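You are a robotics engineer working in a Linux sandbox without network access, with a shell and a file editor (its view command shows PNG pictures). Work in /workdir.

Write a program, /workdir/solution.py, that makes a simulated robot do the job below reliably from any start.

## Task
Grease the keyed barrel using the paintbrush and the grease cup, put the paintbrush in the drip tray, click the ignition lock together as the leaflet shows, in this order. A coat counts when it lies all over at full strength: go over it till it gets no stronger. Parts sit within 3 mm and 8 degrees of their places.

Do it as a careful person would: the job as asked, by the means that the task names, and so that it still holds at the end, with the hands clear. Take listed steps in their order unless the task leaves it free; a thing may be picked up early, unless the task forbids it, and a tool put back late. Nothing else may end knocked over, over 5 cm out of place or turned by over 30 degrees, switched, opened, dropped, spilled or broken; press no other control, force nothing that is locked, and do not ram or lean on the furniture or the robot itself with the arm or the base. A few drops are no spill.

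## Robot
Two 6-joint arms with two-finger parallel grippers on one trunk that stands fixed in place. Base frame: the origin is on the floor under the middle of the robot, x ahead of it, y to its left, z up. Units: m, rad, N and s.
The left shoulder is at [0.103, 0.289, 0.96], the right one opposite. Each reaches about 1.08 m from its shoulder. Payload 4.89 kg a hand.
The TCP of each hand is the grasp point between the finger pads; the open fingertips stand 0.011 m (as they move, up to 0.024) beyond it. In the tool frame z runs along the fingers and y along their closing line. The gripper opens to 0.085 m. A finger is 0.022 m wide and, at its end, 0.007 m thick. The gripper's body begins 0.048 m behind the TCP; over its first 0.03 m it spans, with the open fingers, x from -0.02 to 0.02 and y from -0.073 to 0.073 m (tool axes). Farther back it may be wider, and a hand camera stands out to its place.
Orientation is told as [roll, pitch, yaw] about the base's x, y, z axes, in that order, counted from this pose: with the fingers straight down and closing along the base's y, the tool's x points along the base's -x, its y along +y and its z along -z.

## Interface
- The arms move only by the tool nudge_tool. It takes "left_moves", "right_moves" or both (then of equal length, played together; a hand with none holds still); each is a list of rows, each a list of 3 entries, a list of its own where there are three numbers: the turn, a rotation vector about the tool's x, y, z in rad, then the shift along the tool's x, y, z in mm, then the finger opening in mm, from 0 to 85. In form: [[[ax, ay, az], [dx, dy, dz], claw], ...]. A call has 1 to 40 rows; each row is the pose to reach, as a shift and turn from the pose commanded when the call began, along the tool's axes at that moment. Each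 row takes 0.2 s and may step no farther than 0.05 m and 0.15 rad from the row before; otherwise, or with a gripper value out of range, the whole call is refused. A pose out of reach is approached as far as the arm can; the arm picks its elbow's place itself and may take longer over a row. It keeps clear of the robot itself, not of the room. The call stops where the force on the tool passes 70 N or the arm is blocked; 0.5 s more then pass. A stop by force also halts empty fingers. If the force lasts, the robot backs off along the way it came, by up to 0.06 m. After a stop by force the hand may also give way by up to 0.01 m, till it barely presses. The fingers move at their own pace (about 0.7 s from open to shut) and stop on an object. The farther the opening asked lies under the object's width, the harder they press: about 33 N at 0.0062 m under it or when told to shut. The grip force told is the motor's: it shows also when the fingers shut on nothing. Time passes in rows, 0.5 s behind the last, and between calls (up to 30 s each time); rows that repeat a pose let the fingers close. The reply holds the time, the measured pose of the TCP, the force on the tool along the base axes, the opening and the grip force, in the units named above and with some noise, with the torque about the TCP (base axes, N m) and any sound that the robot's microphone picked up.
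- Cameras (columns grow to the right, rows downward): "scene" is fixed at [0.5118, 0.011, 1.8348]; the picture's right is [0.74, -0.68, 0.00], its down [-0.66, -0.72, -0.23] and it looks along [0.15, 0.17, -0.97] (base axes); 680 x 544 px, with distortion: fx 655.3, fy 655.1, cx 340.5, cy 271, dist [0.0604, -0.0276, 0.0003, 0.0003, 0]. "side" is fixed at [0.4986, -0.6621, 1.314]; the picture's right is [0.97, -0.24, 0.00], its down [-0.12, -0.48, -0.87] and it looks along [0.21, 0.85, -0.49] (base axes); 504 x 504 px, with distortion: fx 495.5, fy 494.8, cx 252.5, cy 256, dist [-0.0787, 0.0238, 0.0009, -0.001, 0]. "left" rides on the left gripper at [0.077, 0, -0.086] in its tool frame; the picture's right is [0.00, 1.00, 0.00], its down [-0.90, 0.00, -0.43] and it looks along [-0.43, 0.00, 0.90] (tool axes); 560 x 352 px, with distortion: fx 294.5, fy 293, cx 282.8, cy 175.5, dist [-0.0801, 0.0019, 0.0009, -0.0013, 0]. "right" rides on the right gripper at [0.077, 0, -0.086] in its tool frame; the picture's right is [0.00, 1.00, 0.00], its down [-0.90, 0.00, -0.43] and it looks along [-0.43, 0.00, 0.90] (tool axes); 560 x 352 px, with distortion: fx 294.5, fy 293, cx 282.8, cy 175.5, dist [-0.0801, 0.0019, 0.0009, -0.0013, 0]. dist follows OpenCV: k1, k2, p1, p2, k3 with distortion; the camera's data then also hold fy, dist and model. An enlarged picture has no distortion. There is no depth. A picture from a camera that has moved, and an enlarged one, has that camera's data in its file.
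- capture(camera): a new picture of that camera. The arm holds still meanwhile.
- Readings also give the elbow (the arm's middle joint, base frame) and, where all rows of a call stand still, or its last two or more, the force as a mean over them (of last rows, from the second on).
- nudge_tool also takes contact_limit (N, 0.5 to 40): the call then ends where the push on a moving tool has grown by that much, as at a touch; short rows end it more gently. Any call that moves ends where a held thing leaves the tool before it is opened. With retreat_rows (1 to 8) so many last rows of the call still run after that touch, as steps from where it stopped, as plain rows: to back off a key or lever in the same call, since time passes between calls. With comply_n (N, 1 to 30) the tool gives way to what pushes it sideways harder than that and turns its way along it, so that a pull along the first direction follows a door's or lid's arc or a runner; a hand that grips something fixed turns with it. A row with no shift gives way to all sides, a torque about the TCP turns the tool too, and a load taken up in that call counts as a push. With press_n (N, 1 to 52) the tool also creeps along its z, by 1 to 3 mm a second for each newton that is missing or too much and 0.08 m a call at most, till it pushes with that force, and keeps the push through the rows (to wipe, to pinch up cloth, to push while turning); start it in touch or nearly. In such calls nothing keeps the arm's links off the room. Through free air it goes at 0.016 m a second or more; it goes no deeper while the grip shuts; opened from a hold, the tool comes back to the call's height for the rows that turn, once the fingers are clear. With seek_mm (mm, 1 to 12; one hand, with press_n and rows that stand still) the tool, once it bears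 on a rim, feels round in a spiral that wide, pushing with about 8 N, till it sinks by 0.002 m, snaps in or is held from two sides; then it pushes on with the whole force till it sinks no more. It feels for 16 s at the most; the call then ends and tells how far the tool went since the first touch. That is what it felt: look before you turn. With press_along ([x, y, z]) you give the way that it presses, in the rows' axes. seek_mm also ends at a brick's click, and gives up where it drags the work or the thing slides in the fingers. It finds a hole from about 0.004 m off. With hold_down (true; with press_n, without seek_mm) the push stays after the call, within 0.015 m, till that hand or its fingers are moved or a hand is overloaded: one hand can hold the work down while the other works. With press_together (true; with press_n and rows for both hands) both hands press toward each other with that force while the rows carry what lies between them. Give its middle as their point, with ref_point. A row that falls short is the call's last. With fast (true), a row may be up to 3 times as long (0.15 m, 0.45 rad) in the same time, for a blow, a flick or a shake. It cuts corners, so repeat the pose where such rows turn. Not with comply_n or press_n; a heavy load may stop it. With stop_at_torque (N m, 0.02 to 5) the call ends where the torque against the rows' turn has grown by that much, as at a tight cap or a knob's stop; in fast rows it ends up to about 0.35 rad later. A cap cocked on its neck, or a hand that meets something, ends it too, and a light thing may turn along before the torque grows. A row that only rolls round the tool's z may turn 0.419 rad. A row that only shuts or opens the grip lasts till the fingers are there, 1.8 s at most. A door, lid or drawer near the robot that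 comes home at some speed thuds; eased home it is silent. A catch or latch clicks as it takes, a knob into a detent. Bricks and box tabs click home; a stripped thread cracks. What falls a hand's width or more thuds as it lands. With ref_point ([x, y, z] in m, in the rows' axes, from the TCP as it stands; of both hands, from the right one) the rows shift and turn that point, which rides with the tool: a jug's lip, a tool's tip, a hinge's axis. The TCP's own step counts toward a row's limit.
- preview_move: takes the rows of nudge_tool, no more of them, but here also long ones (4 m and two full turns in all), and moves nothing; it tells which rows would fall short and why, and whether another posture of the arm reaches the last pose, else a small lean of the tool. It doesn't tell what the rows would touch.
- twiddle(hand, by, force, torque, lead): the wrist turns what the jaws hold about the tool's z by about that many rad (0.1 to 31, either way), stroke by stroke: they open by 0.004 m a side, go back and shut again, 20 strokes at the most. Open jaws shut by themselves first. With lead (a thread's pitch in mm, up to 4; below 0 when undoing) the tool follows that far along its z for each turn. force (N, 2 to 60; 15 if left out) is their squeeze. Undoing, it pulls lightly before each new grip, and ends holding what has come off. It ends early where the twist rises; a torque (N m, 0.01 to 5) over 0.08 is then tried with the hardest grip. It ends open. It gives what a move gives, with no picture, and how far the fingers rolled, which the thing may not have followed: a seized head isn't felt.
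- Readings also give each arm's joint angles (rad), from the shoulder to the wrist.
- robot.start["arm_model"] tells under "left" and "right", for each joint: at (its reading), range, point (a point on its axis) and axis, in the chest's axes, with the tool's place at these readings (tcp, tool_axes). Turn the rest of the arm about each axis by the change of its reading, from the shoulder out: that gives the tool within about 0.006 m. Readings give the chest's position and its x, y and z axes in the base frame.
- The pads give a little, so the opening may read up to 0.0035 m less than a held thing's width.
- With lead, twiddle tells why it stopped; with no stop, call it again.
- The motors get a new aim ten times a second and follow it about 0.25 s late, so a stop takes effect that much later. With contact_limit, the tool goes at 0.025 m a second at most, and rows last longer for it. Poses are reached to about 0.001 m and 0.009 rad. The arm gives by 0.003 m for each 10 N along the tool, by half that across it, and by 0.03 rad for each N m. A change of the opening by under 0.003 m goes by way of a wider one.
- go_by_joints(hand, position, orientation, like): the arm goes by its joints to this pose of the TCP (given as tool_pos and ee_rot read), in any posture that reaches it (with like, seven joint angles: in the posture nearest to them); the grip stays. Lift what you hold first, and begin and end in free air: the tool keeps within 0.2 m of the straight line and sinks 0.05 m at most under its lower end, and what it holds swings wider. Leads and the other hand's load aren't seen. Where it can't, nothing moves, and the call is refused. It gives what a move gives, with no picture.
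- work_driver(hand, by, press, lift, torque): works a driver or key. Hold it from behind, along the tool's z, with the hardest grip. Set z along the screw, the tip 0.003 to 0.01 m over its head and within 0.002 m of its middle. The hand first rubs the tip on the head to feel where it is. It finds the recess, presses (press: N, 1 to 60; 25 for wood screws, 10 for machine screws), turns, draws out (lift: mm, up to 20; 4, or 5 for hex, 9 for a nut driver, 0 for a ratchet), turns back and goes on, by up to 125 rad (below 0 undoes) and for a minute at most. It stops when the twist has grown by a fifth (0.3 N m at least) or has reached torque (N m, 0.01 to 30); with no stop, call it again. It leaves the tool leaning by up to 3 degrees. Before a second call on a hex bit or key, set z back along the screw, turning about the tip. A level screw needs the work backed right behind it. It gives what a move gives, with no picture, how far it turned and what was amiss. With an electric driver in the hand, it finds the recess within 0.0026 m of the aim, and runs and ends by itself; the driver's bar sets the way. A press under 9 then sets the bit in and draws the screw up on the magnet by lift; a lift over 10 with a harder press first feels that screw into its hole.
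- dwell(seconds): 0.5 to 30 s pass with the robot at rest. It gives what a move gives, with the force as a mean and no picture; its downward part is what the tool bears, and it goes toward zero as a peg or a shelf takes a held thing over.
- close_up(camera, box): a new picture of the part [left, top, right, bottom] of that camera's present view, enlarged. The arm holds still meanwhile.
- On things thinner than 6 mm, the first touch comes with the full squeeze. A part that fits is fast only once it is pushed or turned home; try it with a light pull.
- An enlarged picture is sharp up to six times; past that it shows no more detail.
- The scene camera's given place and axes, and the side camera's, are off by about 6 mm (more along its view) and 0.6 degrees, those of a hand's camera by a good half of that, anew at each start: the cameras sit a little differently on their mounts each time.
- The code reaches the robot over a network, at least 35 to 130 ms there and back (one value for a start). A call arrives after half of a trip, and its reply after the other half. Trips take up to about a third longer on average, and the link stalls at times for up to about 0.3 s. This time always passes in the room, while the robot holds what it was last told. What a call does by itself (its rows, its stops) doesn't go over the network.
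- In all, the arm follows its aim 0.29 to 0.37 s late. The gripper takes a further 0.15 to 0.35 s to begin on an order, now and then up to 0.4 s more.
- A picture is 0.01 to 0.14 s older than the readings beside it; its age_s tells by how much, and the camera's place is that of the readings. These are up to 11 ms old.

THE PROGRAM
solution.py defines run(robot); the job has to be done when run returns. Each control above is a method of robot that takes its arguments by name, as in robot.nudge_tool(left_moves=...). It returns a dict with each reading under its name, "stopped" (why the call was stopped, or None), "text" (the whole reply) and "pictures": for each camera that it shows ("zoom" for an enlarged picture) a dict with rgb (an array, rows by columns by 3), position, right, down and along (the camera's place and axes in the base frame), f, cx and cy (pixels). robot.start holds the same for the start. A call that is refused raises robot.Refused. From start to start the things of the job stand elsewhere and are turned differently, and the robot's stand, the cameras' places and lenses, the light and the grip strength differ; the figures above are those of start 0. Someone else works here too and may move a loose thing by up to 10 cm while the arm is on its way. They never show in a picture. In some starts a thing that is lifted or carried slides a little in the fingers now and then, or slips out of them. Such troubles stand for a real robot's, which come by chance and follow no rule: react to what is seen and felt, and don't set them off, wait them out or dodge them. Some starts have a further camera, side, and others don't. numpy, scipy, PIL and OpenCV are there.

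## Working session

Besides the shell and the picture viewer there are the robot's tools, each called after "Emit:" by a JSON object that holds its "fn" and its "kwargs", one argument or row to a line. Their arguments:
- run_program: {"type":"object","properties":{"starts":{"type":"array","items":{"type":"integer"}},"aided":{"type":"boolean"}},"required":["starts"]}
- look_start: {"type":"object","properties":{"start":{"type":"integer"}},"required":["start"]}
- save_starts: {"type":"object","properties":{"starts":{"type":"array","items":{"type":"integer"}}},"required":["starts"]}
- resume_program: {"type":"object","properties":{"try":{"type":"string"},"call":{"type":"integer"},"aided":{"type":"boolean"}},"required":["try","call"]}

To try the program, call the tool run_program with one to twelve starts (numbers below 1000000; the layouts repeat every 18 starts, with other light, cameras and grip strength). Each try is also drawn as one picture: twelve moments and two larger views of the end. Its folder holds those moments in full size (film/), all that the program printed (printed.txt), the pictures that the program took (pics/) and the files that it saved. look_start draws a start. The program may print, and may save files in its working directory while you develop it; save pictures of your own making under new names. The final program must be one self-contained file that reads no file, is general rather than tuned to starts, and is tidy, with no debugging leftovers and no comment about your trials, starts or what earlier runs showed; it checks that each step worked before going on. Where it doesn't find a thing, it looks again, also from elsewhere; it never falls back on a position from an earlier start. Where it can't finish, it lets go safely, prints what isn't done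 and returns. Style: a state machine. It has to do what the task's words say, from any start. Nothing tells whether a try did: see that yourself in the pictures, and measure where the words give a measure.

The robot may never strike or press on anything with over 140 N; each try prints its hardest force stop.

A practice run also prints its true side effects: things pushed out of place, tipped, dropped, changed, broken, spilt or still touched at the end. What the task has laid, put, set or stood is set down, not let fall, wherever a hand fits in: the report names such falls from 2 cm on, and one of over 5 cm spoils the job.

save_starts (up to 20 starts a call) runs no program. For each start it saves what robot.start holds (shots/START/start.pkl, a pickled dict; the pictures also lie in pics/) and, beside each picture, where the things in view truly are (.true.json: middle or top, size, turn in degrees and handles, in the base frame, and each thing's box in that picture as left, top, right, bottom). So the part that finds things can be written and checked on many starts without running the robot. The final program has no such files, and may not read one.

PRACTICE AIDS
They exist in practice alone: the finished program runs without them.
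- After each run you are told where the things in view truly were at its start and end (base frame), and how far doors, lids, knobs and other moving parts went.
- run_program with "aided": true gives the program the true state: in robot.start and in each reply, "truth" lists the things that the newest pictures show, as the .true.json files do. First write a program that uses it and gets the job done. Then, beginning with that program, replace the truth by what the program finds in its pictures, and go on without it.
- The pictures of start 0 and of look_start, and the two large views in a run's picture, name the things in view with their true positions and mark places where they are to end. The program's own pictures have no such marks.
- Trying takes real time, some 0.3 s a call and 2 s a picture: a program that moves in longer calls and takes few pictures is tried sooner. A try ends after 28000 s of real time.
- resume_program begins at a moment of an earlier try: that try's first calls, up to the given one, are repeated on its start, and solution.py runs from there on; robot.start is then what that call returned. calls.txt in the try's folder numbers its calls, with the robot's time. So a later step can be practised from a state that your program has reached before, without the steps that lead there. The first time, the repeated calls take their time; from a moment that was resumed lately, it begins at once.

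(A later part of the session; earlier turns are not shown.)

```bash
cd /workdir; cat src/40_vision.py
```

```text
# ---------------------------------------------------------------- pictures

FINE = (2, 1.3, 0.8, 0.6, 0.6)      # how far a fit that starts close looks for edges, round by round
VIEW_ERROR = 0.6                    # by about this much a view is out of place against the others


def camera_pose(picture):
    return frame(1000 * np.array(picture["position"]),
                 np.transpose([picture["right"], picture["down"], picture["along"]]))


def sample(image, pixels):
    flat = np.asarray(pixels, np.float32).reshape(len(pixels), -1, 2)
    values = cv2.remap(image, flat, None, cv2.INTER_LINEAR, borderMode=cv2.BORDER_REPLICATE)
    return values.reshape(*pixels.shape[:-1], -1)


def tint(rgb):
    """Brightness, redness and blueness on a log scale."""
    tone = np.log(rgb + 8)
    return np.stack([tone.mean(axis=-1), tone[..., 0] - tone[..., 1], tone[..., 2] - tone[..., 1]], axis=-1)


def in_sight(points, eye, screens):
    """Which points none of the screens, pairs of shape and pose, hides from the eye."""
    seen = np.ones(len(points), bool)
    for screen, place in screens:
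        seen &= ~screen.hides(carry(inverse(place), points), carry(inverse(place), eye), 0.04)
    return seen


class View:
    """An undistorted picture and the pose of its camera."""

    def __init__(self, picture, pose, distance):
        self.pose, self.f, self.distance = pose, picture["f"], distance
        self.centre = np.array([picture["cx"], picture["cy"]])
        self.rgb = np.asarray(picture["rgb"], np.float32)
        self.size = np.array(self.rgb.shape[1::-1])
        self.tone = cv2.GaussianBlur(np.log(self.rgb + 25), (0, 0), 0.9)
        self.grains = {}

    @property
    def eye(self):
        return self.pose[:3, 3]

    def grain(self, shrink):
        """The direction of the edges, as a vector at twice its angle that saturates with contrast."""
        if shrink not in self.grains:
            tone = cv2.resize(self.tone, None, fx=shrink, fy=shrink, interpolation=cv2.INTER_AREA)
            gx, gy = (cv2.Sobel(tone, -1, dx, 1 - dx, scale=1 / 8) for dx in (1, 0))
            xx, yy, xy = (np.sum(a * b, axis=2) for a, b in ((gx, gx), (gy, gy), (gx, gy)))
            grain = np.dstack([xx - yy, 2 * xy]) / (xx + yy + 0.04 ** 2)[..., None]
            self.grains[shrink] = cv2.GaussianBlur(grain, (0, 0), 0.8)
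        return self.grains[shrink]

    def on_level(self, pixels, height):
        """Where the rays through these pixels meet a level plane."""
        flat = (np.asarray(pixels, float) - self.centre) / self.f
        rays = np.concatenate([flat, np.ones_like(flat[..., :1])], axis=-1) @ self.pose[:3, :3].T
        return self.eye + rays * (height - self.eye[2]) / rays[..., 2:]

    def project(self, points):
        local = carry(inverse(self.pose), points)
        return self.centre + self.f * local[..., :2] / np.maximum(local[..., 2:], 1.0)

    def shows(self, points, margin=3):
        pixels = self.project(points)
        return np.all((pixels > margin) & (pixels < self.size - margin), axis=-1)

    def sees(self, points, screens):
        return self.shows(points) & in_sight(points, self.eye, screens)

    def colours(self, points):
        return sample(self.rgb, self.project(points))

    def blue_spot(self, height, mask=1.0):
        """The middle of the bluest patch, taken to lie at this height; or None if nothing is blue."""
        blueness = tint(cv2.GaussianBlur(self.rgb, (0, 0), 1)) @ (0, -1, 1) * mask
        pixels = np.argwhere(blueness > max(0.55, 0.65 * blueness.max()))[:, ::-1]
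        return self.on_level(np.median(pixels, axis=0), height) if len(pixels) > 5 else None

    def edges(self, shape, pose, screens=()):
        """The shape's edge points in this picture, and the ways across the edges."""
        points, tangents = shape.outline(carry(inverse(pose), self.eye))
        points, tangents = carry(pose, points), tangents @ pose[:3, :3].T
        seen = self.sees(points, screens)
        return points[seen], unit(np.cross(tangents, points - self.eye))[seen]

    def strokes(self, shape, pose, screens=()):
        """The pixels of the shape's edges and the grain that is expected at them."""
        points, across = self.edges(shape, pose, screens)
        pixels = self.project(points)
        normal = unit(self.project(points + 0.1 * across) - pixels)
        return pixels, np.c_[2 * normal[:, 0] ** 2 - 1, 2 * normal.prod(axis=1)]

    def shrink_for(self, shape, coarse=1.0):
        return min(1.0, 2 * self.distance / self.f / shape.pitch / coarse)

    def support(self, shape, pose, screens=()):
        """For each edge point, from -1 to 1, how well the picture bears it out."""
        pixels, expected = self.strokes(shape, pose, screens)
        if len(pixels) < 10:
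            return np.zeros(10)
        shrink = self.shrink_for(shape)
        return np.sum(sample(self.grain(shrink), (pixels + 0.5) * shrink - 0.5) * expected, axis=1)

    def search(self, shape, pose, radius, coarse=1.0, likeness=None, screens=()):
        """The pose slid level, by up to the radius, to where it suits the picture best; and its score.

        The score tells how well the edges agree and, given a map of that, how like the colour is.
        """
        pixels, expected = self.strokes(shape, pose, screens)
        if len(pixels) < 10:
            return pose, 0.0
        shrink, middle = self.shrink_for(shape, coarse), carry(pose, shape.middle)
        room = int(radius * shrink * self.f / norm(middle - self.eye))

        def overlap(image, scale, places, values):
            cells = np.round((places + 0.5) * shrink - 0.5).astype(int)
            low, size = cells.min(axis=0), np.ptp(cells, axis=0) + 1
            template = np.zeros((size[1], size[0], *image.shape[2:]), np.float32)
            np.add.at(template, tuple((cells - low).T[::-1]), values)
            window = cv2.warpAffine(image, np.c_[scale * np.eye(2), room - low], tuple(map(int, size + 2 * room)))
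            return cv2.matchTemplate(window, template, cv2.TM_CCORR) / len(places)

        scores = overlap(self.grain(shrink), 1.0, pixels, expected)
        if likeness is not None:
            scores *= overlap(likeness, shrink, self.project(carry(pose, shape.body)), 1.0)
        _, best, _, cell = cv2.minMaxLoc(scores)
        moved = self.on_level(self.project(middle) + (np.array(cell) - room) / shrink, middle[2])
        return shifted(pose, moved - middle), best

    def match(self, shape, pose, reach, screens=()):
        """For each edge point: the way across, how far off a picture edge lies, and its weight."""
        points, across = self.edges(shape, pose, screens)
        if len(points) == 0:
            return points, across, np.zeros(0), np.zeros(0)
        pixel = norm(points[0] - self.eye) / self.f
        step = max(0.5 * pixel, reach / 24)
        offsets = step * np.arange(-int(reach / step) - 2, int(reach / step) + 3)
        lines = points[:, None] + offsets[:, None] * across[:, None]
        along = unit(np.cross(across, points - self.eye))[:, None] * max(pixel, 0.3)
        tone = sum(sample(self.tone, self.project(lines + k * along)) for k in (-1, 0, 1)) / 3
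        slope = np.linalg.norm(tone[:, 2:] - tone[:, :-2], axis=2) * max(pixel, step) / (2 * step)
        left, middle, right = slope[:, :-2], slope[:, 1:-1], slope[:, 2:]
        strength = np.where((middle >= left) & (middle > right), middle / (middle + 0.06), 0)
        best = np.argmax(strength * np.exp(-1.5 * (offsets[2:-2] / reach) ** 2), axis=1)
        a, b, c, weight = (v[np.arange(len(best)), best] for v in (left, middle, right, strength))
        found = offsets[2:-2][best] + 0.5 * step * (c - a) / np.maximum(2 * b - a - c, 1e-6)
        return points, across, np.where(weight > 0, found, 0), weight ** 2


def overhead(views, low, high, height, scale):
    """One view straight down, between two corners of a level, from views that share their eye."""
    eye = views[0].eye
    xs, ys = np.arange(low[0], high[0], 1 / scale), np.arange(high[1], low[1], -1 / scale)
    ground = np.dstack([*np.meshgrid(xs, ys), np.full((len(ys), len(xs)), height)])
    total, weight = 0.0, 1e-6
    for view in views:
        pixels = view.project(ground)
        inside = np.minimum(pixels, view.size - 1 - pixels).min(axis=2, keepdims=True)
        share = np.clip(inside, 1e-2, 40) ** 2 * view.f ** 4
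        total, weight = total + share * sample(view.rgb, pixels), weight + share
    picture = dict(rgb=total / weight, f=scale * (eye[2] - height),
                   cx=scale * (eye[0] - xs[0]), cy=scale * (ys[0] - eye[1]))
    return View(picture, frame(eye, np.diag([1.0, -1.0, -1.0])), eye[2] - height)


def solve(jacobian, offsets, weights, scale, prior, pull):
    """A robust least-squares step that is drawn towards pull with the prior's stiffness."""
    errors = np.zeros(len(offsets))
    for _ in range(5):
        w = weights / (1 + (errors / scale) ** 2) / max(scale, 0.3) ** 2 / 8
        step = np.linalg.solve(jacobian.T @ (w[:, None] * jacobian) + prior,
                               jacobian.T @ (w * offsets) + prior @ pull)
        errors = offsets - jacobian @ step
    return step


def agreement(offsets, weights, reach):
    return float(np.mean(np.sqrt(weights) * np.exp(-(offsets / (0.6 * reach)) ** 2)))


def grip_stiffness(hand, pose, grip):
    """The prior of a held thing, which slides and pivots on the pads but stays between them."""
    lever = carry(hand, (0, 0, 18)) - pose[:3, 3]
    at_pads = np.block([[np.eye(3), np.cross(np.eye(3), lever).T], [np.zeros((3, 3)), np.eye(3)]])
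    spreads = np.array([2.0, 0.7, 2.0, 0.02, 0.08, grip.roll])
    scaled = np.kron(np.eye(2), hand[:3, :3].T) @ at_pads / spreads[:, None]
    return scaled.T @ scaled


def fit(shape, guess, views, prior, reaches=(4, 3, 2, 1.3, 0.8, 0.6), screens=()):
    """The pose at which the shape lies on the edges in the pictures."""
    pose, errors = guess, np.zeros(3 * len(views))
    shares = np.kron(np.eye(len(views)) - 1 / len(views), np.eye(3)).reshape(len(views), 3, -1)
    prior = block_diag(prior, np.eye(len(errors)) / VIEW_ERROR ** 2)
    for reach in reaches:
        found = []
        for view, share in zip(views, shares):
            points, across, offsets, weights = view.match(shape, shifted(pose, share @ errors), reach, screens)
            found.append((np.hstack([across, np.cross(points - pose[:3, 3], across), across @ share]), offsets, weights))
        jacobian, offsets, weights = (np.concatenate(column) for column in zip(*found))
        if len(offsets) < 10:
            return guess
        step = solve(jacobian, offsets, weights, 0.35 * reach, prior, np.r_[difference(guess, pose), -errors])
        pose, errors = nudged(pose, step[:6]), errors + step[6:]
    return pose


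class Sighting:
    """A pose with the mean and the net sum of the support that some views give it, less any doubt."""

    def __init__(self, shape, pose, views, screens, doubt=0.0):
        support = np.concatenate([view.support(shape, pose, screens) for view in views]) - doubt
        self.pose, self.score, self.evidence = pose, support.mean(), np.sum(support - 0.25)


def best_of(shape, poses, views, screens):
    return max((Sighting(shape, pose, views, screens) for pose in poses), key=lambda seen: seen.evidence)


def meeting(views, points, near):
    """Where the lines of sight through the points, one for each view, meet; as near to a place as they leave free."""
    normal, pull = 0.003 * np.eye(3), np.zeros(3)
    for view, point in zip(views, points):
        ray = unit(point - view.eye)
        across = np.eye(3) - np.outer(ray, ray)
        normal, pull = normal + across, pull + across @ (point - near)
    return near + np.linalg.solve(normal, pull)


def candidates(shape, guesses, views, radius, prior, screens):
    """The likeliest few poses of a shape that lies within the radius of one of the guessed poses."""
    def slid(guess, reach):
        middle = carry(guess, shape.middle)
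        poses, scores = zip(*(view.search(shape, guess, reach, 1.5, screens=screens) for view in views))
        return sum(scores), shifted(guess, meeting(views, [carry(p, shape.middle) for p in poses], middle) - middle)

    for reach, keep in ((radius, 24), (2.5, 4)):
        tried = sorted((slid(guess, reach) for guess in guesses), key=lambda entry: -entry[0])
        guesses = [pose for _, pose in tried[:keep]]
    return [fit(shape, pose, views, prior, screens=screens) for pose in guesses]


def polish(thing, poses, views, prior, screens):
    """The best close fit from these poses; what is not round is also tried turned a little, if the prior lets it."""
    shape = thing.shape
    seen = best_of(shape, [fit(shape, pose, views, prior, FINE, screens) for pose in poses], views, screens)
    axis = seen.pose[:3, 2]
    if thing.period and axis @ prior[3:, 3:] @ axis < 0.025 ** -2:
        turned = best_of(shape, [seen.pose @ frame(R=spin(yaw)) for yaw in np.arange(-6, 7) * 2.5 * DEG], views, screens)
        turned = Sighting(shape, fit(shape, turned.pose, views, prior, FINE, screens), views, screens, 0.005)
        seen = max(seen, turned, key=lambda sighting: sighting.evidence)
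    return seen


def calibrate(views, told, guess):
    """A hand camera's true mount and the nest's pose, from views of it at several hand poses."""
    hands = [view.pose @ inverse(told) for view in views]
    seen = [fit(NEST, view.search(NEST, guess, 20)[0], [view], stiffness(5, 0.005, 0.03)) for view in views]
    prior = np.diag(np.r_[np.diag(stiffness(3.5, 0.006, 0.006)), np.diag(stiffness(20, 0.0003, 0.1))])
    mount, nest = told, guess
    for reach in (2.0, 2.0, 1.3, 1.0, 0.8, 0.6, 0.6):
        found = []
        for view, hand, pose in zip(views, hands, seen):
            points, across, offsets, weights = view.match(NEST, pose, reach)
            expected = carry(view.pose @ inverse(hand @ mount) @ nest @ inverse(pose), points)
            of_mount = np.hstack([across @ hand[:3, :3], np.cross(points - view.eye, across) @ hand[:3, :3]])
            of_nest = np.hstack([across, np.cross(points - pose[:3, 3], across)])
            offsets = offsets + np.sum((points - expected) * across, axis=1)
            found.append((np.hstack([-of_mount, of_nest]), offsets, weights))
        jacobian, offsets, weights = (np.concatenate(column) for column in zip(*found))
        step = solve(jacobian, offsets, weights, 0.35 * reach, prior,
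                     np.r_[difference(told, mount), difference(guess, nest)])
        mount, nest = nudged(mount, step[:6]), nudged(nest, step[6:])
        if reach < 2:
            seen = [view.pose @ inverse(hand @ mount) @ nest for view, hand in zip(views, hands)]
    return mount, nest, agreement(offsets - jacobian @ step, weights, reach)
```

```bash
cd /workdir; grep -v "scores\|refine\|lined up" data/r27/log11.txt | cut -c1-200 | sed -n 1,140p
```

```text
   0.0 #0        0 s  ORIENT
  24.9 #10     cal left [766.   32.7 739.9] 0.42 [ 0.1 -0.2 -0.1]
  45.4 #18     cal right [765.8  33.2 740.1] 0.04 [-0.2  0.3  0.1]
  45.4 #18      45 s  SURVEY
  64.5 #29     inspect grease cup [ -24.3 -182.4   -0.2] t0 y3 s0.79 raw0.79 guess[ -24.3 -180.7   25.7] | err[ 0.6 -0.5 -0.2] Tt0 Ty166.0
  76.7 #33     inspect drip tray [101.9 -93.   -1.9] t0 y-2 s0.75 raw0.75 guess[102.6 -92.6   5.9] | err[ 0.8 -0.1 -0.9] Tt0 Ty-92.0
  93.0 #37     inspect paintbrush [-125.    52.4   25. ] t90 y0 s0.78 raw0.78 guess[-123.8  -79.9   25.1] | err[-0.1 -1.2 -0.3] Tt0 Ty90.0
 105.7 #41     inspect switch base [-43.5 315.6  -0.1] t0 y-145 s0.72 raw0.72 guess[-39.1 314.   11.4] | err[-0.5 -0.2  0.2] Tt0 Ty125.0
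 121.1 #45     inspect contact rotor [133.9 139.6  -0.5] t0 y-0 s0.81 raw0.81 guess[131.2 137.6   8.8] | err[-0.2 -0.5 -0.5] Tt0 Ty-13.0
 132.1 #49     inspect detent ring [-116.4  107.9   -0.3] t0 y0 s0.89 raw0.89 guess[-116.2  105.1    4. ] | err[ 0.5 -0.2 -0.3] Tt0 Ty4.0
 148.9 #54     inspect ignition housing [-77.6 -33.    0.3] t0 y-9 s0.62 raw0.62 guess[-77.3 -34.5  20.6] | err[ 0.2 -0.1  0. ] Tt0 Ty81.0
 175.2 #58     inspect face cap [-93.7 189.8   4.3] t16 y-150 s0.85 raw0.85 guess[-95.7 186.    7.5] | err[-0.4 -0.3  0.6] Tt16 Ty-117.0
 190.5 #63     inspect keyed barrel [40.3 36.3 17. ] t88 y70 s0.50 raw0.50 guess[68.5 24.  18. ] | err[-0.2  0.1  0.8] Tt88 Ty161.0
 190.5 #63     190 s  TAKE_BARREL
 190.5 #63     grip keyed barrel right c3.7 w13.0 a85 z17 lean5 goal [ -5.5 130.   15.4] t90 y-90
 227.3 #71     gripped w=13.0 f=28
 237.2 #74      feel right free [ -5.7 129.7  23.5] t90 y-90 F[-1.1  0.8  0. ] left [ 0.1  0.2 -0.1]
 242.7 #77     weigh keyed barrel [ -4.8 129.5  23.1] t89 y-90 s0.56 v2 tool d[-0.7 -0.1  0.5][-0.3  0.6  0.2] | err[-0.3  0.5  0.5] Tt90 Ty179.0
 247.4 #79       ~ ['stopped in row 11 (right hand): the force on the tool changed by as much as was asked; the commanded pose now ']
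 247.4 #79      feel right touched [ -5.7 129.7  16.1] t90 y-90 F[ 0.3  0.1 -0.1] left [  0.2   0.2 -10.7]
 247.4 #79      let go right w=13.0
 264.5 #87     inspect keyed barrel [ -6.2 131.   18.3] t95 y-89 s0.58 raw0.58 guess[-35.1 129.8  16.1] | err[-0.6 -0.3  0.7] Tt94 Ty116.0
 264.5 #87     grip keyed barrel left c4.7 w13.0 a65 z16 lean30 goal [ -5.5 130.    8. ] t0 y0
 285.0 #93     gripped w=14.4 f=28
 294.5 #96      feel left free [ -4.8 129.9  16.7] t0 y-0 F[-0.7  0.1  1. ] left [-0.7  0.1 -0.7]
 300.0 #99     weigh keyed barrel [ -4.6 129.7  15.3] t1 y0 s0.56 v2 tool d[-0.8 -0.1  0.9][0.1 0.9 0. ] | err[ 0.2  0.1 -0.3] Tt1 Ty100.0
 304.7 #101      ~ ['stopped in row 11 (left hand): the force on the tool changed by as much as was asked; the commanded pose now l']
 304.7 #101     feel left touched [ -5.1 129.9   8. ] t0 y-0 F[-0.3 -0.6  0.7] left [ -0.3   0.2 -10.1]
 304.7 #101     let go left w=14.4
 326.9 #109    inspect keyed barrel [  6.7 109.5  17.6] t94 y-33 s0.47 raw0.47 guess[ -5.2 129.8  37.4] | err[-0.3 -1.2  0.6] Tt94 Ty168.0
 326.9 #109    grip keyed barrel left c5.1 w13.0 a65 z16 lean29 goal [ -5.5 130.    8. ] t0 y0
 355.1 #115    gripped w=14.3 f=29
 363.4 #118     feel left free [ -6.  130.   16.4] t0 y-0 F[ 0.1 -0.6 -0.3] left [ 0.3  0.  -0.4]
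 368.9 #121    weigh keyed barrel [ -6.1 129.8  15.7] t1 y0 s0.57 v2 tool d[-0.4  0.2  0.3][ 0.2  0.  -0.5] | err[0.1 0.7 0.1] Tt0 Ty100.0
 373.5 #123      ~ ['stopped in row 10 (left hand): the force on the tool changed by as much as was asked; the commanded pose now l']
 373.5 #123     feel left touched [ -6.  130.    8.3] t0 y0 F[ 0.4 -0.3  0.4] left [  0.5   0.1 -10.4]
 373.5 #123     let go left w=14.3
 396.5 #131    inspect keyed barrel [-13.4 145.5  16.1] t92 y-64 s0.51 raw0.51 guess[ -5.9 129.9  37.7] | err[-0.8 -0.5 -0. ] Tt94 Ty-46.0
 396.5 #131    grip keyed barrel left c3.9 w13.0 a95 z11 lean5 goal [ -5.5 130.   15.4] t90 y-90
 419.2 #137    gripped w=12.8 f=28
 424.8 #140     feel left free [ -5.7 129.6  23.5] t90 y-90 F[ 0.1  0.7 -0.3] left [ 0.1  0.3 -0.2]
 430.3 #143    weigh keyed barrel [ -5.7 129.9  24.2] t91 y-90 s0.51 v2 tool d[ 0.2 -0.1 -0.7][ 0.3 -0.9 -0. ] | err[-0.2 -0.2 -0.2] Tt91 Ty-85.0
 435.0 #145      ~ ['stopped in row 11 (left hand): the force on the tool changed by as much as was asked; the commanded pose now l']
 435.0 #145     feel left touched [ -5.5 129.6  15.5] t90 y-90 F[ 0.2 -0.8  0.4] left [ -0.    0.2 -10.1]
 435.0 #145     let go left w=12.8
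 453.1 #153    inspect keyed barrel [ -5.8 130.   17.7] t95 y-91 s0.59 raw0.59 guess[-34.9 129.8  15.4] | err[-0.2  0.2  0.1] Tt94 Ty-72.0
 453.1 #153    grip keyed barrel left c5.3 w13.0 a95 z11 lean12 goal [ -5.5 130.   15.4] t90 y-90
 474.2 #159    gripped w=12.9 f=28
 479.5 #162     feel left free [ -5.5 129.7  23.5] t90 y-90 F[-1.3  0.   0. ] left [-0.1  0.2 -0.1]
 484.9 #165    weigh keyed barrel [ -6.  129.3  23.3] t88 y-90 s0.53 v2 tool d[ 0.5 -0.3  0.5][ 0.4  1.6 -0. ] | err[-0.5 -0.5  0.1] Tt88 Ty-99.0
 490.4 #168      ~ ['stopped in row 10 (left hand): the force on the tool changed by as much as was asked; the commanded pose now l']
 490.4 #168     feel left touched [ -5.6 129.8  15.2] t90 y-90 F[1.6 0.3 0.7] left [ 0.1  0.2 -9.9]
 490.4 #168     let go left w=12.9
 509.1 #176    inspect keyed barrel [ -6.  130.2  18. ] t95 y-91 s0.58 raw0.58 guess[-35.  129.7  15.3] | err[-0.4 -0.   0.4] Tt94 Ty-71.0
 509.1 #176  trouble: the keyed barrel cannot be taken where it lies
 509.1 #176    509 s  RECOVER
 517.0 #177     eased [-46.1 125.6 119.8] F[-0.5  0.  -0.4]
 518.4 #178     eased [-367.6 -593.9  280. ] F[-0.6 -0.2 -0.2]
 518.4 #178    518 s  SURVEY
 522.9 #185    523 s  TAKE_BARREL
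 522.9 #185    grip keyed barrel left c5.2 w13.0 a95 z11 lean12 goal [ -5.5 130.   15.4] t90 y-90
 545.4 #192    gripped w=12.6 f=28
 550.7 #195     feel left free [ -5.3 130.2  24.3] t90 y-90 F[ 0.3 -0.9 -0.5] left [-0.1 -0.2 -0.9]
 556.2 #198    weigh keyed barrel [ -5.  129.8  23.7] t89 y-90 s0.54 v2 tool d[-0.4 -0.3  0.5][ 0.5  1.  -0.1] | err[-0.5 -0.3  0.1] Tt89 Ty-95.0
 562.9 #202      ~ ['stopped in row 10 (left hand): the force on the tool changed by as much as was asked; the commanded pose now l']
 562.9 #202     feel left touched [ -5.8 130.1  15.7] t90 y-90 F[-0.6 -0.3  0. ] left [  0.3  -0.1 -10.4]
 562.9 #202     let go left w=12.6
 581.1 #210    inspect keyed barrel [ -6.6 130.5  18.2] t95 y-91 s0.58 raw0.58 guess[-35.2 130.1  15.7] | err[0.  0.4 0.7] Tt94 Ty-71.0
 581.1 #210    grip keyed barrel left c5.0 w13.0 a95 z11 lean11 goal [ -5.5 130.   15.4] t90 y-90
 601.5 #216    gripped w=12.7 f=28
 606.4 #219     feel left free [ -5.8 130.5  23.2] t90 y-90 F[ 0.2  0.1 -0.6] left [ 0.2 -0.5  0.1]
 611.9 #222    weigh keyed barrel [ -5.7 130.2  22.7] t89 y-90 s0.54 v2 tool d[-0.  -0.4  0.8][0.3 0.9 0.1] | err[-0.2  0.3  0.3] Tt89 Ty-97.0
 616.5 #224      ~ ['stopped in row 11 (left hand): the force on the tool changed by as much as was asked; the commanded pose now l']
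 616.5 #224     feel left touched [ -5.3 129.8  15.7] t90 y-90 F[ 0.   0.4 -0.2] left [ -0.3   0.2 -10.3]
 616.5 #224     let go left w=12.7
 634.8 #232    inspect keyed barrel [ -5.8 130.4  18. ] t95 y-91 s0.59 raw0.59 guess[-34.7 129.8  15.7] | err[-0.2  0.1  0.4] Tt94 Ty-71.0
 634.8 #232    grip keyed barrel left c5.1 w13.0 a95 z11 lean11 goal [ -5.5 130.   15.4] t90 y-90
 656.5 #238    gripped w=12.7 f=28
 661.6 #241     feel left free [ -5.6 129.9  22.5] t90 y-90 F[ 0.3  0.7 -0.4] left [0.1 0.1 0.8]
 667.0 #244    weigh keyed barrel [ -6.  129.4  22.9] t89 y-90 s0.53 v2 tool d[ 0.4 -0.4 -0. ][0.3 0.7 0.2] | err[-0.5 -0.6  0.1] Tt89 Ty-96.0
 672.9 #247      ~ ['stopped in row 11 (left hand): the force on the tool changed by as much as was asked; the commanded pose now l']
 672.9 #247     feel left touched [ -5.5 129.9  15.5] t90 y-90 F[ 0.  -0.2  1.3] left [ -0.1  -0.  -10.2]
 672.9 #247     let go left w=12.7
 690.8 #255    inspect keyed barrel [ -6.  130.5  18.2] t95 y-91 s0.59 raw0.59 guess[-34.9 129.9  15.6] | err[-0.4  0.4  0.6] Tt94 Ty-71.0
 690.8 #255    grip keyed barrel left c5.4 w13.0 a95 z11 lean13 goal [ -5.5 130.   15.4] t90 y-90
 714.4 #262    gripped w=12.7 f=27
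 719.5 #265     feel left free [ -5.3 130.2  23.5] t90 y-90 F[-0.5 -0.4  0.1] left [-0.2 -0.2 -0.2]
 725.0 #268    weigh keyed barrel [ -5.5 129.9  23.5] t90 y-90 s0.53 v2 tool d[ 0.1 -0.3  0. ][0.1 0.6 0.1] | err[ 0.  -0.2  0.7] Tt89 Ty-96.0
 729.5 #270      ~ ['stopped in row 11 (left hand): the force on the tool changed by as much as was asked; the commanded pose now l']
 729.5 #270     feel left touched [ -5.2 129.9  16. ] t90 y-90 F[ 0.1 -0.1  0.6] left [ -0.3   0.2 -10.7]
 729.5 #270     let go left w=12.7
 747.5 #278    inspect keyed barrel [ -5.8 130.   18.3] t95 y-91 s0.59 raw0.59 guess[-34.6 129.9  16.1] | err[-0.1 -0.1  0.8] Tt94 Ty-71.0
 747.5 #278    grip keyed barrel left c5.6 w13.0 a95 z11 lean13 goal [ -5.5 130.   15.4] t90 y-90
 769.7 #285    gripped w=12.6 f=28
 775.0 #288     feel left free [ -5.3 130.6  23.7] t90 y-90 F[ 0.1  0.8 -1. ] left [-0.2 -0.6 -0.3]
 780.5 #291    weigh keyed barrel [ -5.3 130.6  22.9] t89 y-90 s0.53 v2 tool d[ 0.1 -0.1  0.6][-0.6  0.6 -0.3] | err[0.2 0.4 0.2] Tt89 Ty-98.0
 785.1 #293      ~ ['stopped in row 10 (left hand): the force on the tool changed by as much as was asked; the commanded pose now l']
 785.1 #293     feel left touched [ -5.  130.3  16. ] t90 y-90 F[-0.1 -0.3  0.4] left [ -0.5  -0.3 -10.6]
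 785.1 #293     let go left w=12.6
 803.6 #301    inspect keyed barrel [ -5.4 130.5  18.2] t95 y-91 s0.58 raw0.58 guess[-34.4 130.3  16. ] | err[0.2 0.5 0.6] Tt94 Ty-71.0
 803.6 #301  trouble: the keyed barrel cannot be taken where it lies
 803.6 #301    804 s  RECOVER
 811.0 #302     eased [-45.9 126.  119.7] F[ 0.3  0.3 -0.1]
 812.5 #303     eased [-366.1 -592.8  280.6] F[ 0.3  0.1 -0.1]
 812.5 #303    812 s  SURVEY
 817.1 #310    817 s  TAKE_BARREL
 817.1 #310    grip keyed barrel left c5.3 w13.0 a95 z11 lean12 goal [ -5.5 130.   15.4] t90 y-90
 841.0 #318    gripped w=12.7 f=28
 846.1 #321     feel left free [ -4.9 129.9  23. ] t90 y-90 F[-0.9  0.   0.5] left [-0.5  0.2  0.4]
 851.5 #324    weigh keyed barrel [ -4.9 129.6  22.5] t89 y-90 s0.54 v2 tool d[-0.1 -0.4  0.6][-0.4  0.9  0.2] | err[-0.4 -0.4  0.9] Tt89 Ty-95.0
 857.9 #328      ~ ['stopped in row 10 (left hand): the force on the tool changed by as much as was asked; the commanded pose now l']
 857.9 #328     feel left touched [ -6.1 129.9  15.9] t90 y-90 F[0.8 0.3 0.5] left [  0.6   0.1 -10.5]
 857.9 #328     let go left w=12.7
 876.1 #336    inspect keyed barrel [ -6.1 130.2  17.9] t95 y-91 s0.59 raw0.59 guess[-35.5 129.9  15.9] | err[-0.5 -0.1  0.4] Tt94 Ty-71.0
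 876.1 #336    grip keyed barrel left c5.1 w13.0 a95 z11 lean11 goal [ -5.5 130.   15.4] t90 y-90
 894.4 #342    gripped w=12.7 f=28
 899.5 #345     feel left free [ -6.2 130.1  23.6] t90 y-90 F[0.2 0.5 0. ] left [ 0.6 -0.2 -0.2]
 905.0 #348    weigh keyed barrel [ -5.9 129.9  23.6] t89 y-90 s0.53 v2 tool d[-0.2 -0.2  0.1][ 0.1  0.5 -0.1] | err[-0.4 -0.1  0.9] Tt89 Ty-96.0
 909.7 #350      ~ ['stopped in row 11 (left hand): the force on the tool changed by as much as was asked; the commanded pose now l']
 909.7 #350     feel left touched [ -6.  129.8  16. ] t90 y-90 F[ 0.2 -0.1  0.8] left [  0.5   0.2 -10.6]
 909.7 #350     let go left w=12.7
 927.9 #358    inspect keyed barrel [ -6.6 130.2  17.9] t95 y-91 s0.58 raw0.58 guess[-35.4 129.8  16. ] | err[-0.   0.1  0.4] Tt94 Ty-71.0
 927.9 #358    grip keyed barrel left c5.5 w13.0 a95 z11 lean13 goal [ -5.5 130.   15.4] t90 y-90
 949.5 #365    gripped w=12.8 f=28
 954.8 #368     feel left free [ -6.1 130.   23. ] t90 y-90 F[0.5 0.  0. ] left [ 0.6 -0.1  0.4]
 960.3 #371    weigh keyed barrel [ -6.1 129.8  23.1] t90 y-90 s0.54 v2 tool d[-0.  -0.4 -0. ][-0.2  0.3  0.1] | err[-0.6 -0.1  0.3] Tt89 Ty-94.0
 965.0 #373      ~ ['stopped in row 11 (left hand): the force on the tool changed by as much as was asked; the commanded pose now l']
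 965.0 #373     feel left touched [ -5.4 130.1  15.6] t90 y-90 F[ 0.2  0.4 -0.1] left [ -0.2  -0.1 -10.3]
 965.0 #373     let go left w=12.8
 983.3 #381    inspect keyed barrel [ -4.9 129.8  18.2] t95 y-91 s0.58 raw0.57 guess[-34.8 130.1  15.8] | err[-0.3 -0.4  0.8] Tt94 Ty-71.0
 983.3 #381    grip keyed barrel left c5.2 w13.0 a95 z11 lean12 goal [ -5.5 130.   15.4] t90 y-90
1007.8 #389    gripped w=12.8 f=27
1013.0 #392     feel left free [ -5.4 130.5  22.8] t90 y-90 F[ 0.5 -1.  -0.2] left [ 0.  -0.4  0.6]
1018.4 #395    weigh keyed barrel [ -4.7 130.1  22.8] t90 y-90 s0.55 v2 tool d[-0.8 -0.3  0.1][ 0.1  0.1 -0.1] | err[-0.2 -0.2  0.8] Tt89 Ty-94.0
1024.3 #398      ~ ['stopped in row 11 (left hand): the force on the tool changed by as much as was asked; the commanded pose now l']
1024.3 #398     feel left touched [ -4.8 129.7  15.9] t90 y-90 F[ 0.  -0.5  0.3] left [ -0.7   0.2 -10.5]
1024.3 #398     let go left w=12.8
1042.3 #406    inspect keyed barrel [ -5.8 129.7  18. ] t95 y-91 s0.58 raw0.58 guess[-34.2 129.8  15.9] | err[-0.2 -0.3  0.4] Tt94 Ty-72.0
1042.3 #406    grip keyed barrel left c5.6 w13.0 a95 z11 lean13 goal [ -5.5 130.   15.4] t90 y-90
1062.8 #412    gripped w=12.7 f=28
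```

```bash
cd /workdir; grep  "barrel\|trouble" data/r27/log5.txt | cut -c1-200 | sed -n 1,140p; ls runs/027_start11 | head -100
```

```text
 163.2 #61     inspect keyed barrel [-38.8  14.2  28.5] t96 y81 s0.53 raw0.53 guess[-4.2  7.4 18. ] | err[0.  0.2 1.6] Tt96 Ty-9.0
 163.2 #61     grip keyed barrel left c3.9 w13.0 a85 z10 lean11 goal [ 24.5 205.1  15.3] t90 y-55
 188.6 #64     refine keyed barrel [-39.   14.3  28.5] t96 y81 s0.56 d[-0.2  0.1 -0. ][0.  0.  0.1] | err[-0.1  0.4  1.6] Tt96 Ty-9.0
 209.4 #74     weigh keyed barrel [ 24.1 204.6  22.3] t90 y-55 s0.50 v2 tool d[-0.9 -0.1  0.8][-0.3  0.3  0.1] | err[-0.1 -0.4  0.3] Tt90 Ty6.0
 233.2 #86     inspect keyed barrel [ 24.1 205.1  16.2] t92 y-55 s0.57 raw0.57 guess[  0.5 188.4  15.6] | err[-0.   0.1  0.1] Tt94 Ty-171.0
 233.2 #86     grip keyed barrel left c5.2 w13.0 a65 z16 lean27 goal [ 24.5 205.1   7.9] t0 y180
 247.8 #88     refine keyed barrel [ 23.  204.7  16.2] t92 y-55 s0.66 d[-1.1 -0.4  0. ][ 0.1 -0.1  0.4] | err[-1.  -0.4  0. ] Tt94 Ty-171.0
 257.9 #95   trouble: the left hand did not get hold of the keyed barrel
 277.5 #108    inspect keyed barrel [ 24.4 204.3  16.7] t93 y-55 s0.58 raw0.58 guess[ -1.5 186.   18. ] | err[ 0.1 -0.5  0.4] Tt94 Ty-105.0
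 277.5 #108    grip keyed barrel left c3.9 w13.0 a95 z11 lean6 goal [ 24.5 205.1  15.3] t90 y-90
 295.4 #110    refine keyed barrel [ 23.9 204.4  16.6] t93 y-55 s0.60 d[-0.5  0.2 -0. ][ 0.  -0.   0.5] | err[-0.2 -0.6  0.4] Tt94 Ty-105.0
 312.6 #120    weigh keyed barrel [ 24.4 204.4  24.6] t92 y-90 s0.54 v2 tool d[ 0.2 -0.1 -1.7][ 0.7 -1.9  0. ] | err[-1.  -0.8  0.8] Tt91 Ty-104.0
 335.8 #132    inspect keyed barrel [ 23.8 203.5  18. ] t94 y-90 s0.58 raw0.58 guess[ -5.2 204.7  15.6] | err[-0.5  0.6  0.9] Tt94 Ty-110.0
 335.8 #132    grip keyed barrel left c5.9 w13.0 a95 z11 lean14 goal [ 24.5 205.1  15.3] t90 y-90
 354.5 #134    refine keyed barrel [ 23.3 203.   18. ] t94 y-90 s0.61 d[-0.6 -0.6 -0. ][ 0.  -0.1 -0.1] | err[-1.1  0.1  0.9] Tt94 Ty-110.0
 371.6 #145    weigh keyed barrel [ 24.5 205.7  23.4] t90 y-90 s0.58 v2 tool d[-0.1 -0.1 -0.3][ 0.7 -0.2 -0.2] | err[-1.  -0.7  0.5] Tt89 Ty-86.0
 389.0 #155    inspect keyed barrel [ 24.3 206.4  17.9] t95 y-88 s0.59 raw0.59 guess[ -4.7 204.6  15.9] | err[ 0.  -0.4  0.5] Tt94 Ty-121.0
 389.0 #155    grip keyed barrel left c4.4 w13.0 a95 z11 lean9 goal [ 24.5 205.1  15.3] t90 y-90
 404.5 #157    refine keyed barrel [ 24.  206.2  18. ] t95 y-88 s0.60 d[-0.3 -0.2  0. ][-0.   0.  -0.2] | err[-0.3 -0.5  0.6] Tt94 Ty-121.0
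 419.4 #169    weigh keyed barrel [ 24.6 205.3  23.1] t89 y-90 s0.59 v2 tool d[ 0.1 -0.1 -0.2][ 0.5  0.6 -0.1] | err[-0.8  0.   0.5] Tt88 Ty-81.0
 435.4 #178    inspect keyed barrel [ 24.7 205.3  18. ] t96 y-90 s0.58 raw0.58 guess[ -4.4 205.1  16. ] | err[ 0.5  0.1 -0. ] Tt94 Ty-108.0
 435.4 #178    grip keyed barrel left c5.0 w13.0 a65 z16 lean31 goal [ 24.5 205.1   7.9] t0 y180
 447.4 #180    refine keyed barrel [ 24.1 205.1  18. ] t96 y-90 s0.64 d[-0.6 -0.1 -0. ][0.  0.2 0.3] | err[-0.1 -0.2  0.1] Tt94 Ty-108.0
 457.6 #187  trouble: the left hand did not get hold of the keyed barrel
 481.9 #201    inspect keyed barrel [ 24.3 204.4  18. ] t94 y-89 s0.58 raw0.58 guess[ -6.7 202.2  18. ] | err[-0.   0.3  1. ] Tt94 Ty-109.0
 481.9 #201    grip keyed barrel left c5.9 w13.0 a95 z11 lean14 goal [ 24.5 205.1  15.3] t90 y-90
 497.9 #203    refine keyed barrel [ 23.7 203.9  18. ] t94 y-89 s0.61 d[-0.6 -0.5  0. ][-0. -0. -0.] | err[-0.6 -0.1  0.9] Tt94 Ty-109.0
 513.9 #213    weigh keyed barrel [ 24.7 205.1  23.4] t91 y-90 s0.56 v2 tool d[-0.2 -0.  -0.3][ 0.7 -0.6 -0.3] | err[-0.7 -0.2  1.1] Tt90 Ty-88.0
 529.9 #222    inspect keyed barrel [ 24.1 206.   18.4] t94 y-89 s0.59 raw0.59 guess[ -4.6 205.   16. ] | err[-0.3  0.5  1.3] Tt94 Ty-109.0
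 529.9 #222    grip keyed barrel left c5.7 w13.0 a95 z11 lean14 goal [ 24.5 205.1  15.3] t90 y-90
 546.5 #224    refine keyed barrel [ 23.5 205.4  18.4] t94 y-89 s0.61 d[-0.6 -0.6 -0. ][ 0.  -0.1 -0.1] | err[-0.8  0.   1.2] Tt94 Ty-109.0
 560.3 #235    weigh keyed barrel [ 25.2 205.   23.4] t91 y-90 s0.58 v2 tool d[-0.1  0.  -0.1][ 0.6 -0.5 -0.3] | err[-0.2 -0.3  1.1] Tt90 Ty-89.0
 576.7 #244    inspect keyed barrel [ 24.1 205.8  16.7] t93 y91 s0.59 raw0.59 guess[ -4.8 205.1  15.9] | err[-0.3  0.4  0.2] Tt94 Ty-109.0
 576.7 #244  trouble: the keyed barrel cannot be taken where it lies
 597.7 #254  trouble: the keyed barrel cannot be taken where it lies
 607.9 #262  trouble: the keyed barrel cannot be taken where it lies
 619.6 #270  trouble: the keyed barrel cannot be taken where it lies
 632.8 #278  trouble: the keyed barrel cannot be taken where it lies
 645.2 #286  trouble: the keyed barrel cannot be taken where it lies
 658.2 #294  trouble: the keyed barrel cannot be taken where it lies
 669.5 #296  not done: greasing the barrel; the brush in the drip tray; fitting the switch base; fitting the contact rotor; fitting the detent ring; fitting the ignition housing; fitting the face cap;
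calls.txt
film
film.png
log.txt
pics
printed.txt
rec.pkl
solution.py
v0025_over.jpg
v0029_ins_cup.jpg
v0033_ins_tray.jpg
v0037_ins_rush.jpg
v0041_ins_base.jpg
v0045_ins_otor.jpg
v0049_ins_ring.jpg
v0054_ins_sing.jpg
v0058_ins_cap.jpg
v0063_ins_rrel.jpg
v0066_ref_rrel.jpg
v0077_wei_rrel.jpg
v0087_ins_rrel.jpg
v0089_ref_rrel.jpg
v0099_wei_rrel.jpg
v0109_ins_rrel.jpg
v0111_ref_rrel.jpg
v0121_wei_rrel.jpg
v0131_ins_rrel.jpg
v0133_ref_rrel.jpg
v0143_wei_rrel.jpg
v0153_ins_rrel.jpg
v0155_ref_rrel.jpg
v0165_wei_rrel.jpg
v0176_ins_rrel.jpg
v0185_over.jpg
v0187_ref_rrel.jpg
v0198_wei_rrel.jpg
v0210_ins_rrel.jpg
v0212_ref_rrel.jpg
v0222_wei_rrel.jpg
v0232_ins_rrel.jpg
v0234_ref_rrel.jpg
v0244_wei_rrel.jpg
v0255_ins_rrel.jpg
v0257_ref_rrel.jpg
v0268_wei_rrel.jpg
v0278_ins_rrel.jpg
v0280_ref_rrel.jpg
v0291_wei_rrel.jpg
v0301_ins_rrel.jpg
v0310_over.jpg
v0312_ref_rrel.jpg
v0324_wei_rrel.jpg
v0336_ins_rrel.jpg
v0338_ref_rrel.jpg
v0348_wei_rrel.jpg
v0358_ins_rrel.jpg
v0360_ref_rrel.jpg
v0371_wei_rrel.jpg
v0381_ins_rrel.jpg
v0383_ref_rrel.jpg
v0395_wei_rrel.jpg
v0406_ins_rrel.jpg
v0408_ref_rrel.jpg
v0418_wei_rrel.jpg
v0428_ins_rrel.jpg
v0437_over.jpg
v0439_ref_rrel.jpg
v0450_wei_rrel.jpg
v0460_ins_rrel.jpg
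v0462_ref_rrel.jpg
v0474_wei_rrel.jpg
v0484_ins_rrel.jpg
v0486_ref_rrel.jpg
v0496_wei_rrel.jpg
v0506_ins_rrel.jpg
v0508_ref_rrel.jpg
v0520_wei_rrel.jpg
v0530_ins_rrel.jpg
v0532_ref_rrel.jpg
v0542_wei_rrel.jpg
v0552_ins_rrel.jpg
v0561_over.jpg
v0563_ref_rrel.jpg
v0573_wei_rrel.jpg
v0584_ins_rrel.jpg
v0586_ref_rrel.jpg
v0596_wei_rrel.jpg
v0606_ins_rrel.jpg
v0608_ref_rrel.jpg
v0618_wei_rrel.jpg
v0628_ins_rrel.jpg
v0630_ref_rrel.jpg
v0637_ref_rush.jpg
v0645_ref_cup.jpg
v0654_wei_rrel.jpg
v0654_wei_rush.jpg
v0664_wei_rrel.jpg
v0664_wei_rush.jpg
v0679_wei_rrel.jpg
v0689_ins_rrel.jpg
```

```bash
cd /workdir; for s in 0 1 3 11 13 15 16; do echo == $s; grep  "trouble\|done" data/r27/log$s.txt | cut -c1-120; done
```

```text
== 0
 295.9 #106  trouble: the keyed barrel slipped out of the left hand
 628.3 #219  trouble: the keyed barrel slipped out of the left hand
 777.3 #284  trouble: the keyed barrel slipped out of the left hand
1024.3 #389  trouble: the keyed barrel slipped out of the left hand
1348.5 #532  trouble: the contact rotor is no longer where it was
1665.5 #704  the job is done
== 1
 279.3 #101  trouble: the keyed barrel slipped out of the left hand
 971.2 #441  the job is done
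== 3
 323.1 #117  trouble: the keyed barrel slipped out of the left hand
 529.1 #197  trouble: there is no room to put down the paintbrush
 671.1 #266  trouble: the switch base slipped out of the left hand
 728.3 #287  trouble: the left hand did not get hold of the switch base
1009.8 #418  trouble: the detent ring slipped out of the left hand
1281.4 #559  the job is done
== 11
 509.1 #176  trouble: the keyed barrel cannot be taken where it lies
 803.6 #301  trouble: the keyed barrel cannot be taken where it lies
1096.0 #428  trouble: the keyed barrel cannot be taken where it lies
1401.2 #552  trouble: the keyed barrel cannot be taken where it lies
1696.4 #664  trouble: the barrel has swung in the fingers
1967.2 #773  trouble: the keyed barrel slipped out of the left hand
2447.8 #980  trouble: the ignition housing slipped out of the left hand
2660.0 #1087 the job is done
== 13
 287.1 #106  trouble: the keyed barrel slipped out of the left hand
 593.5 #234  trouble: the keyed barrel slipped out of the left hand
 773.9 #311  trouble: the keyed barrel slipped out of the left hand
 895.3 #368  trouble: the left hand did not get hold of the keyed barrel
 915.2 #381  trouble: the keyed barrel cannot be taken where it lies
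 933.4 #390  trouble: the keyed barrel cannot be taken where it lies
 946.4 #398  trouble: the keyed barrel cannot be taken where it lies
 959.1 #406  trouble: the keyed barrel cannot be taken where it lies
 971.8 #414  trouble: the keyed barrel cannot be taken where it lies
 982.0 #416  not done: greasing the barrel; the brush in the drip tray; fitting the switch base; fitting the contact rot
== 15
 663.6 #285  trouble: the ignition housing is no longer where it was
 870.5 #391  the job is done
== 16
 306.2 #111  trouble: the keyed barrel slipped out of the left hand
1041.2 #468  the job is done
```

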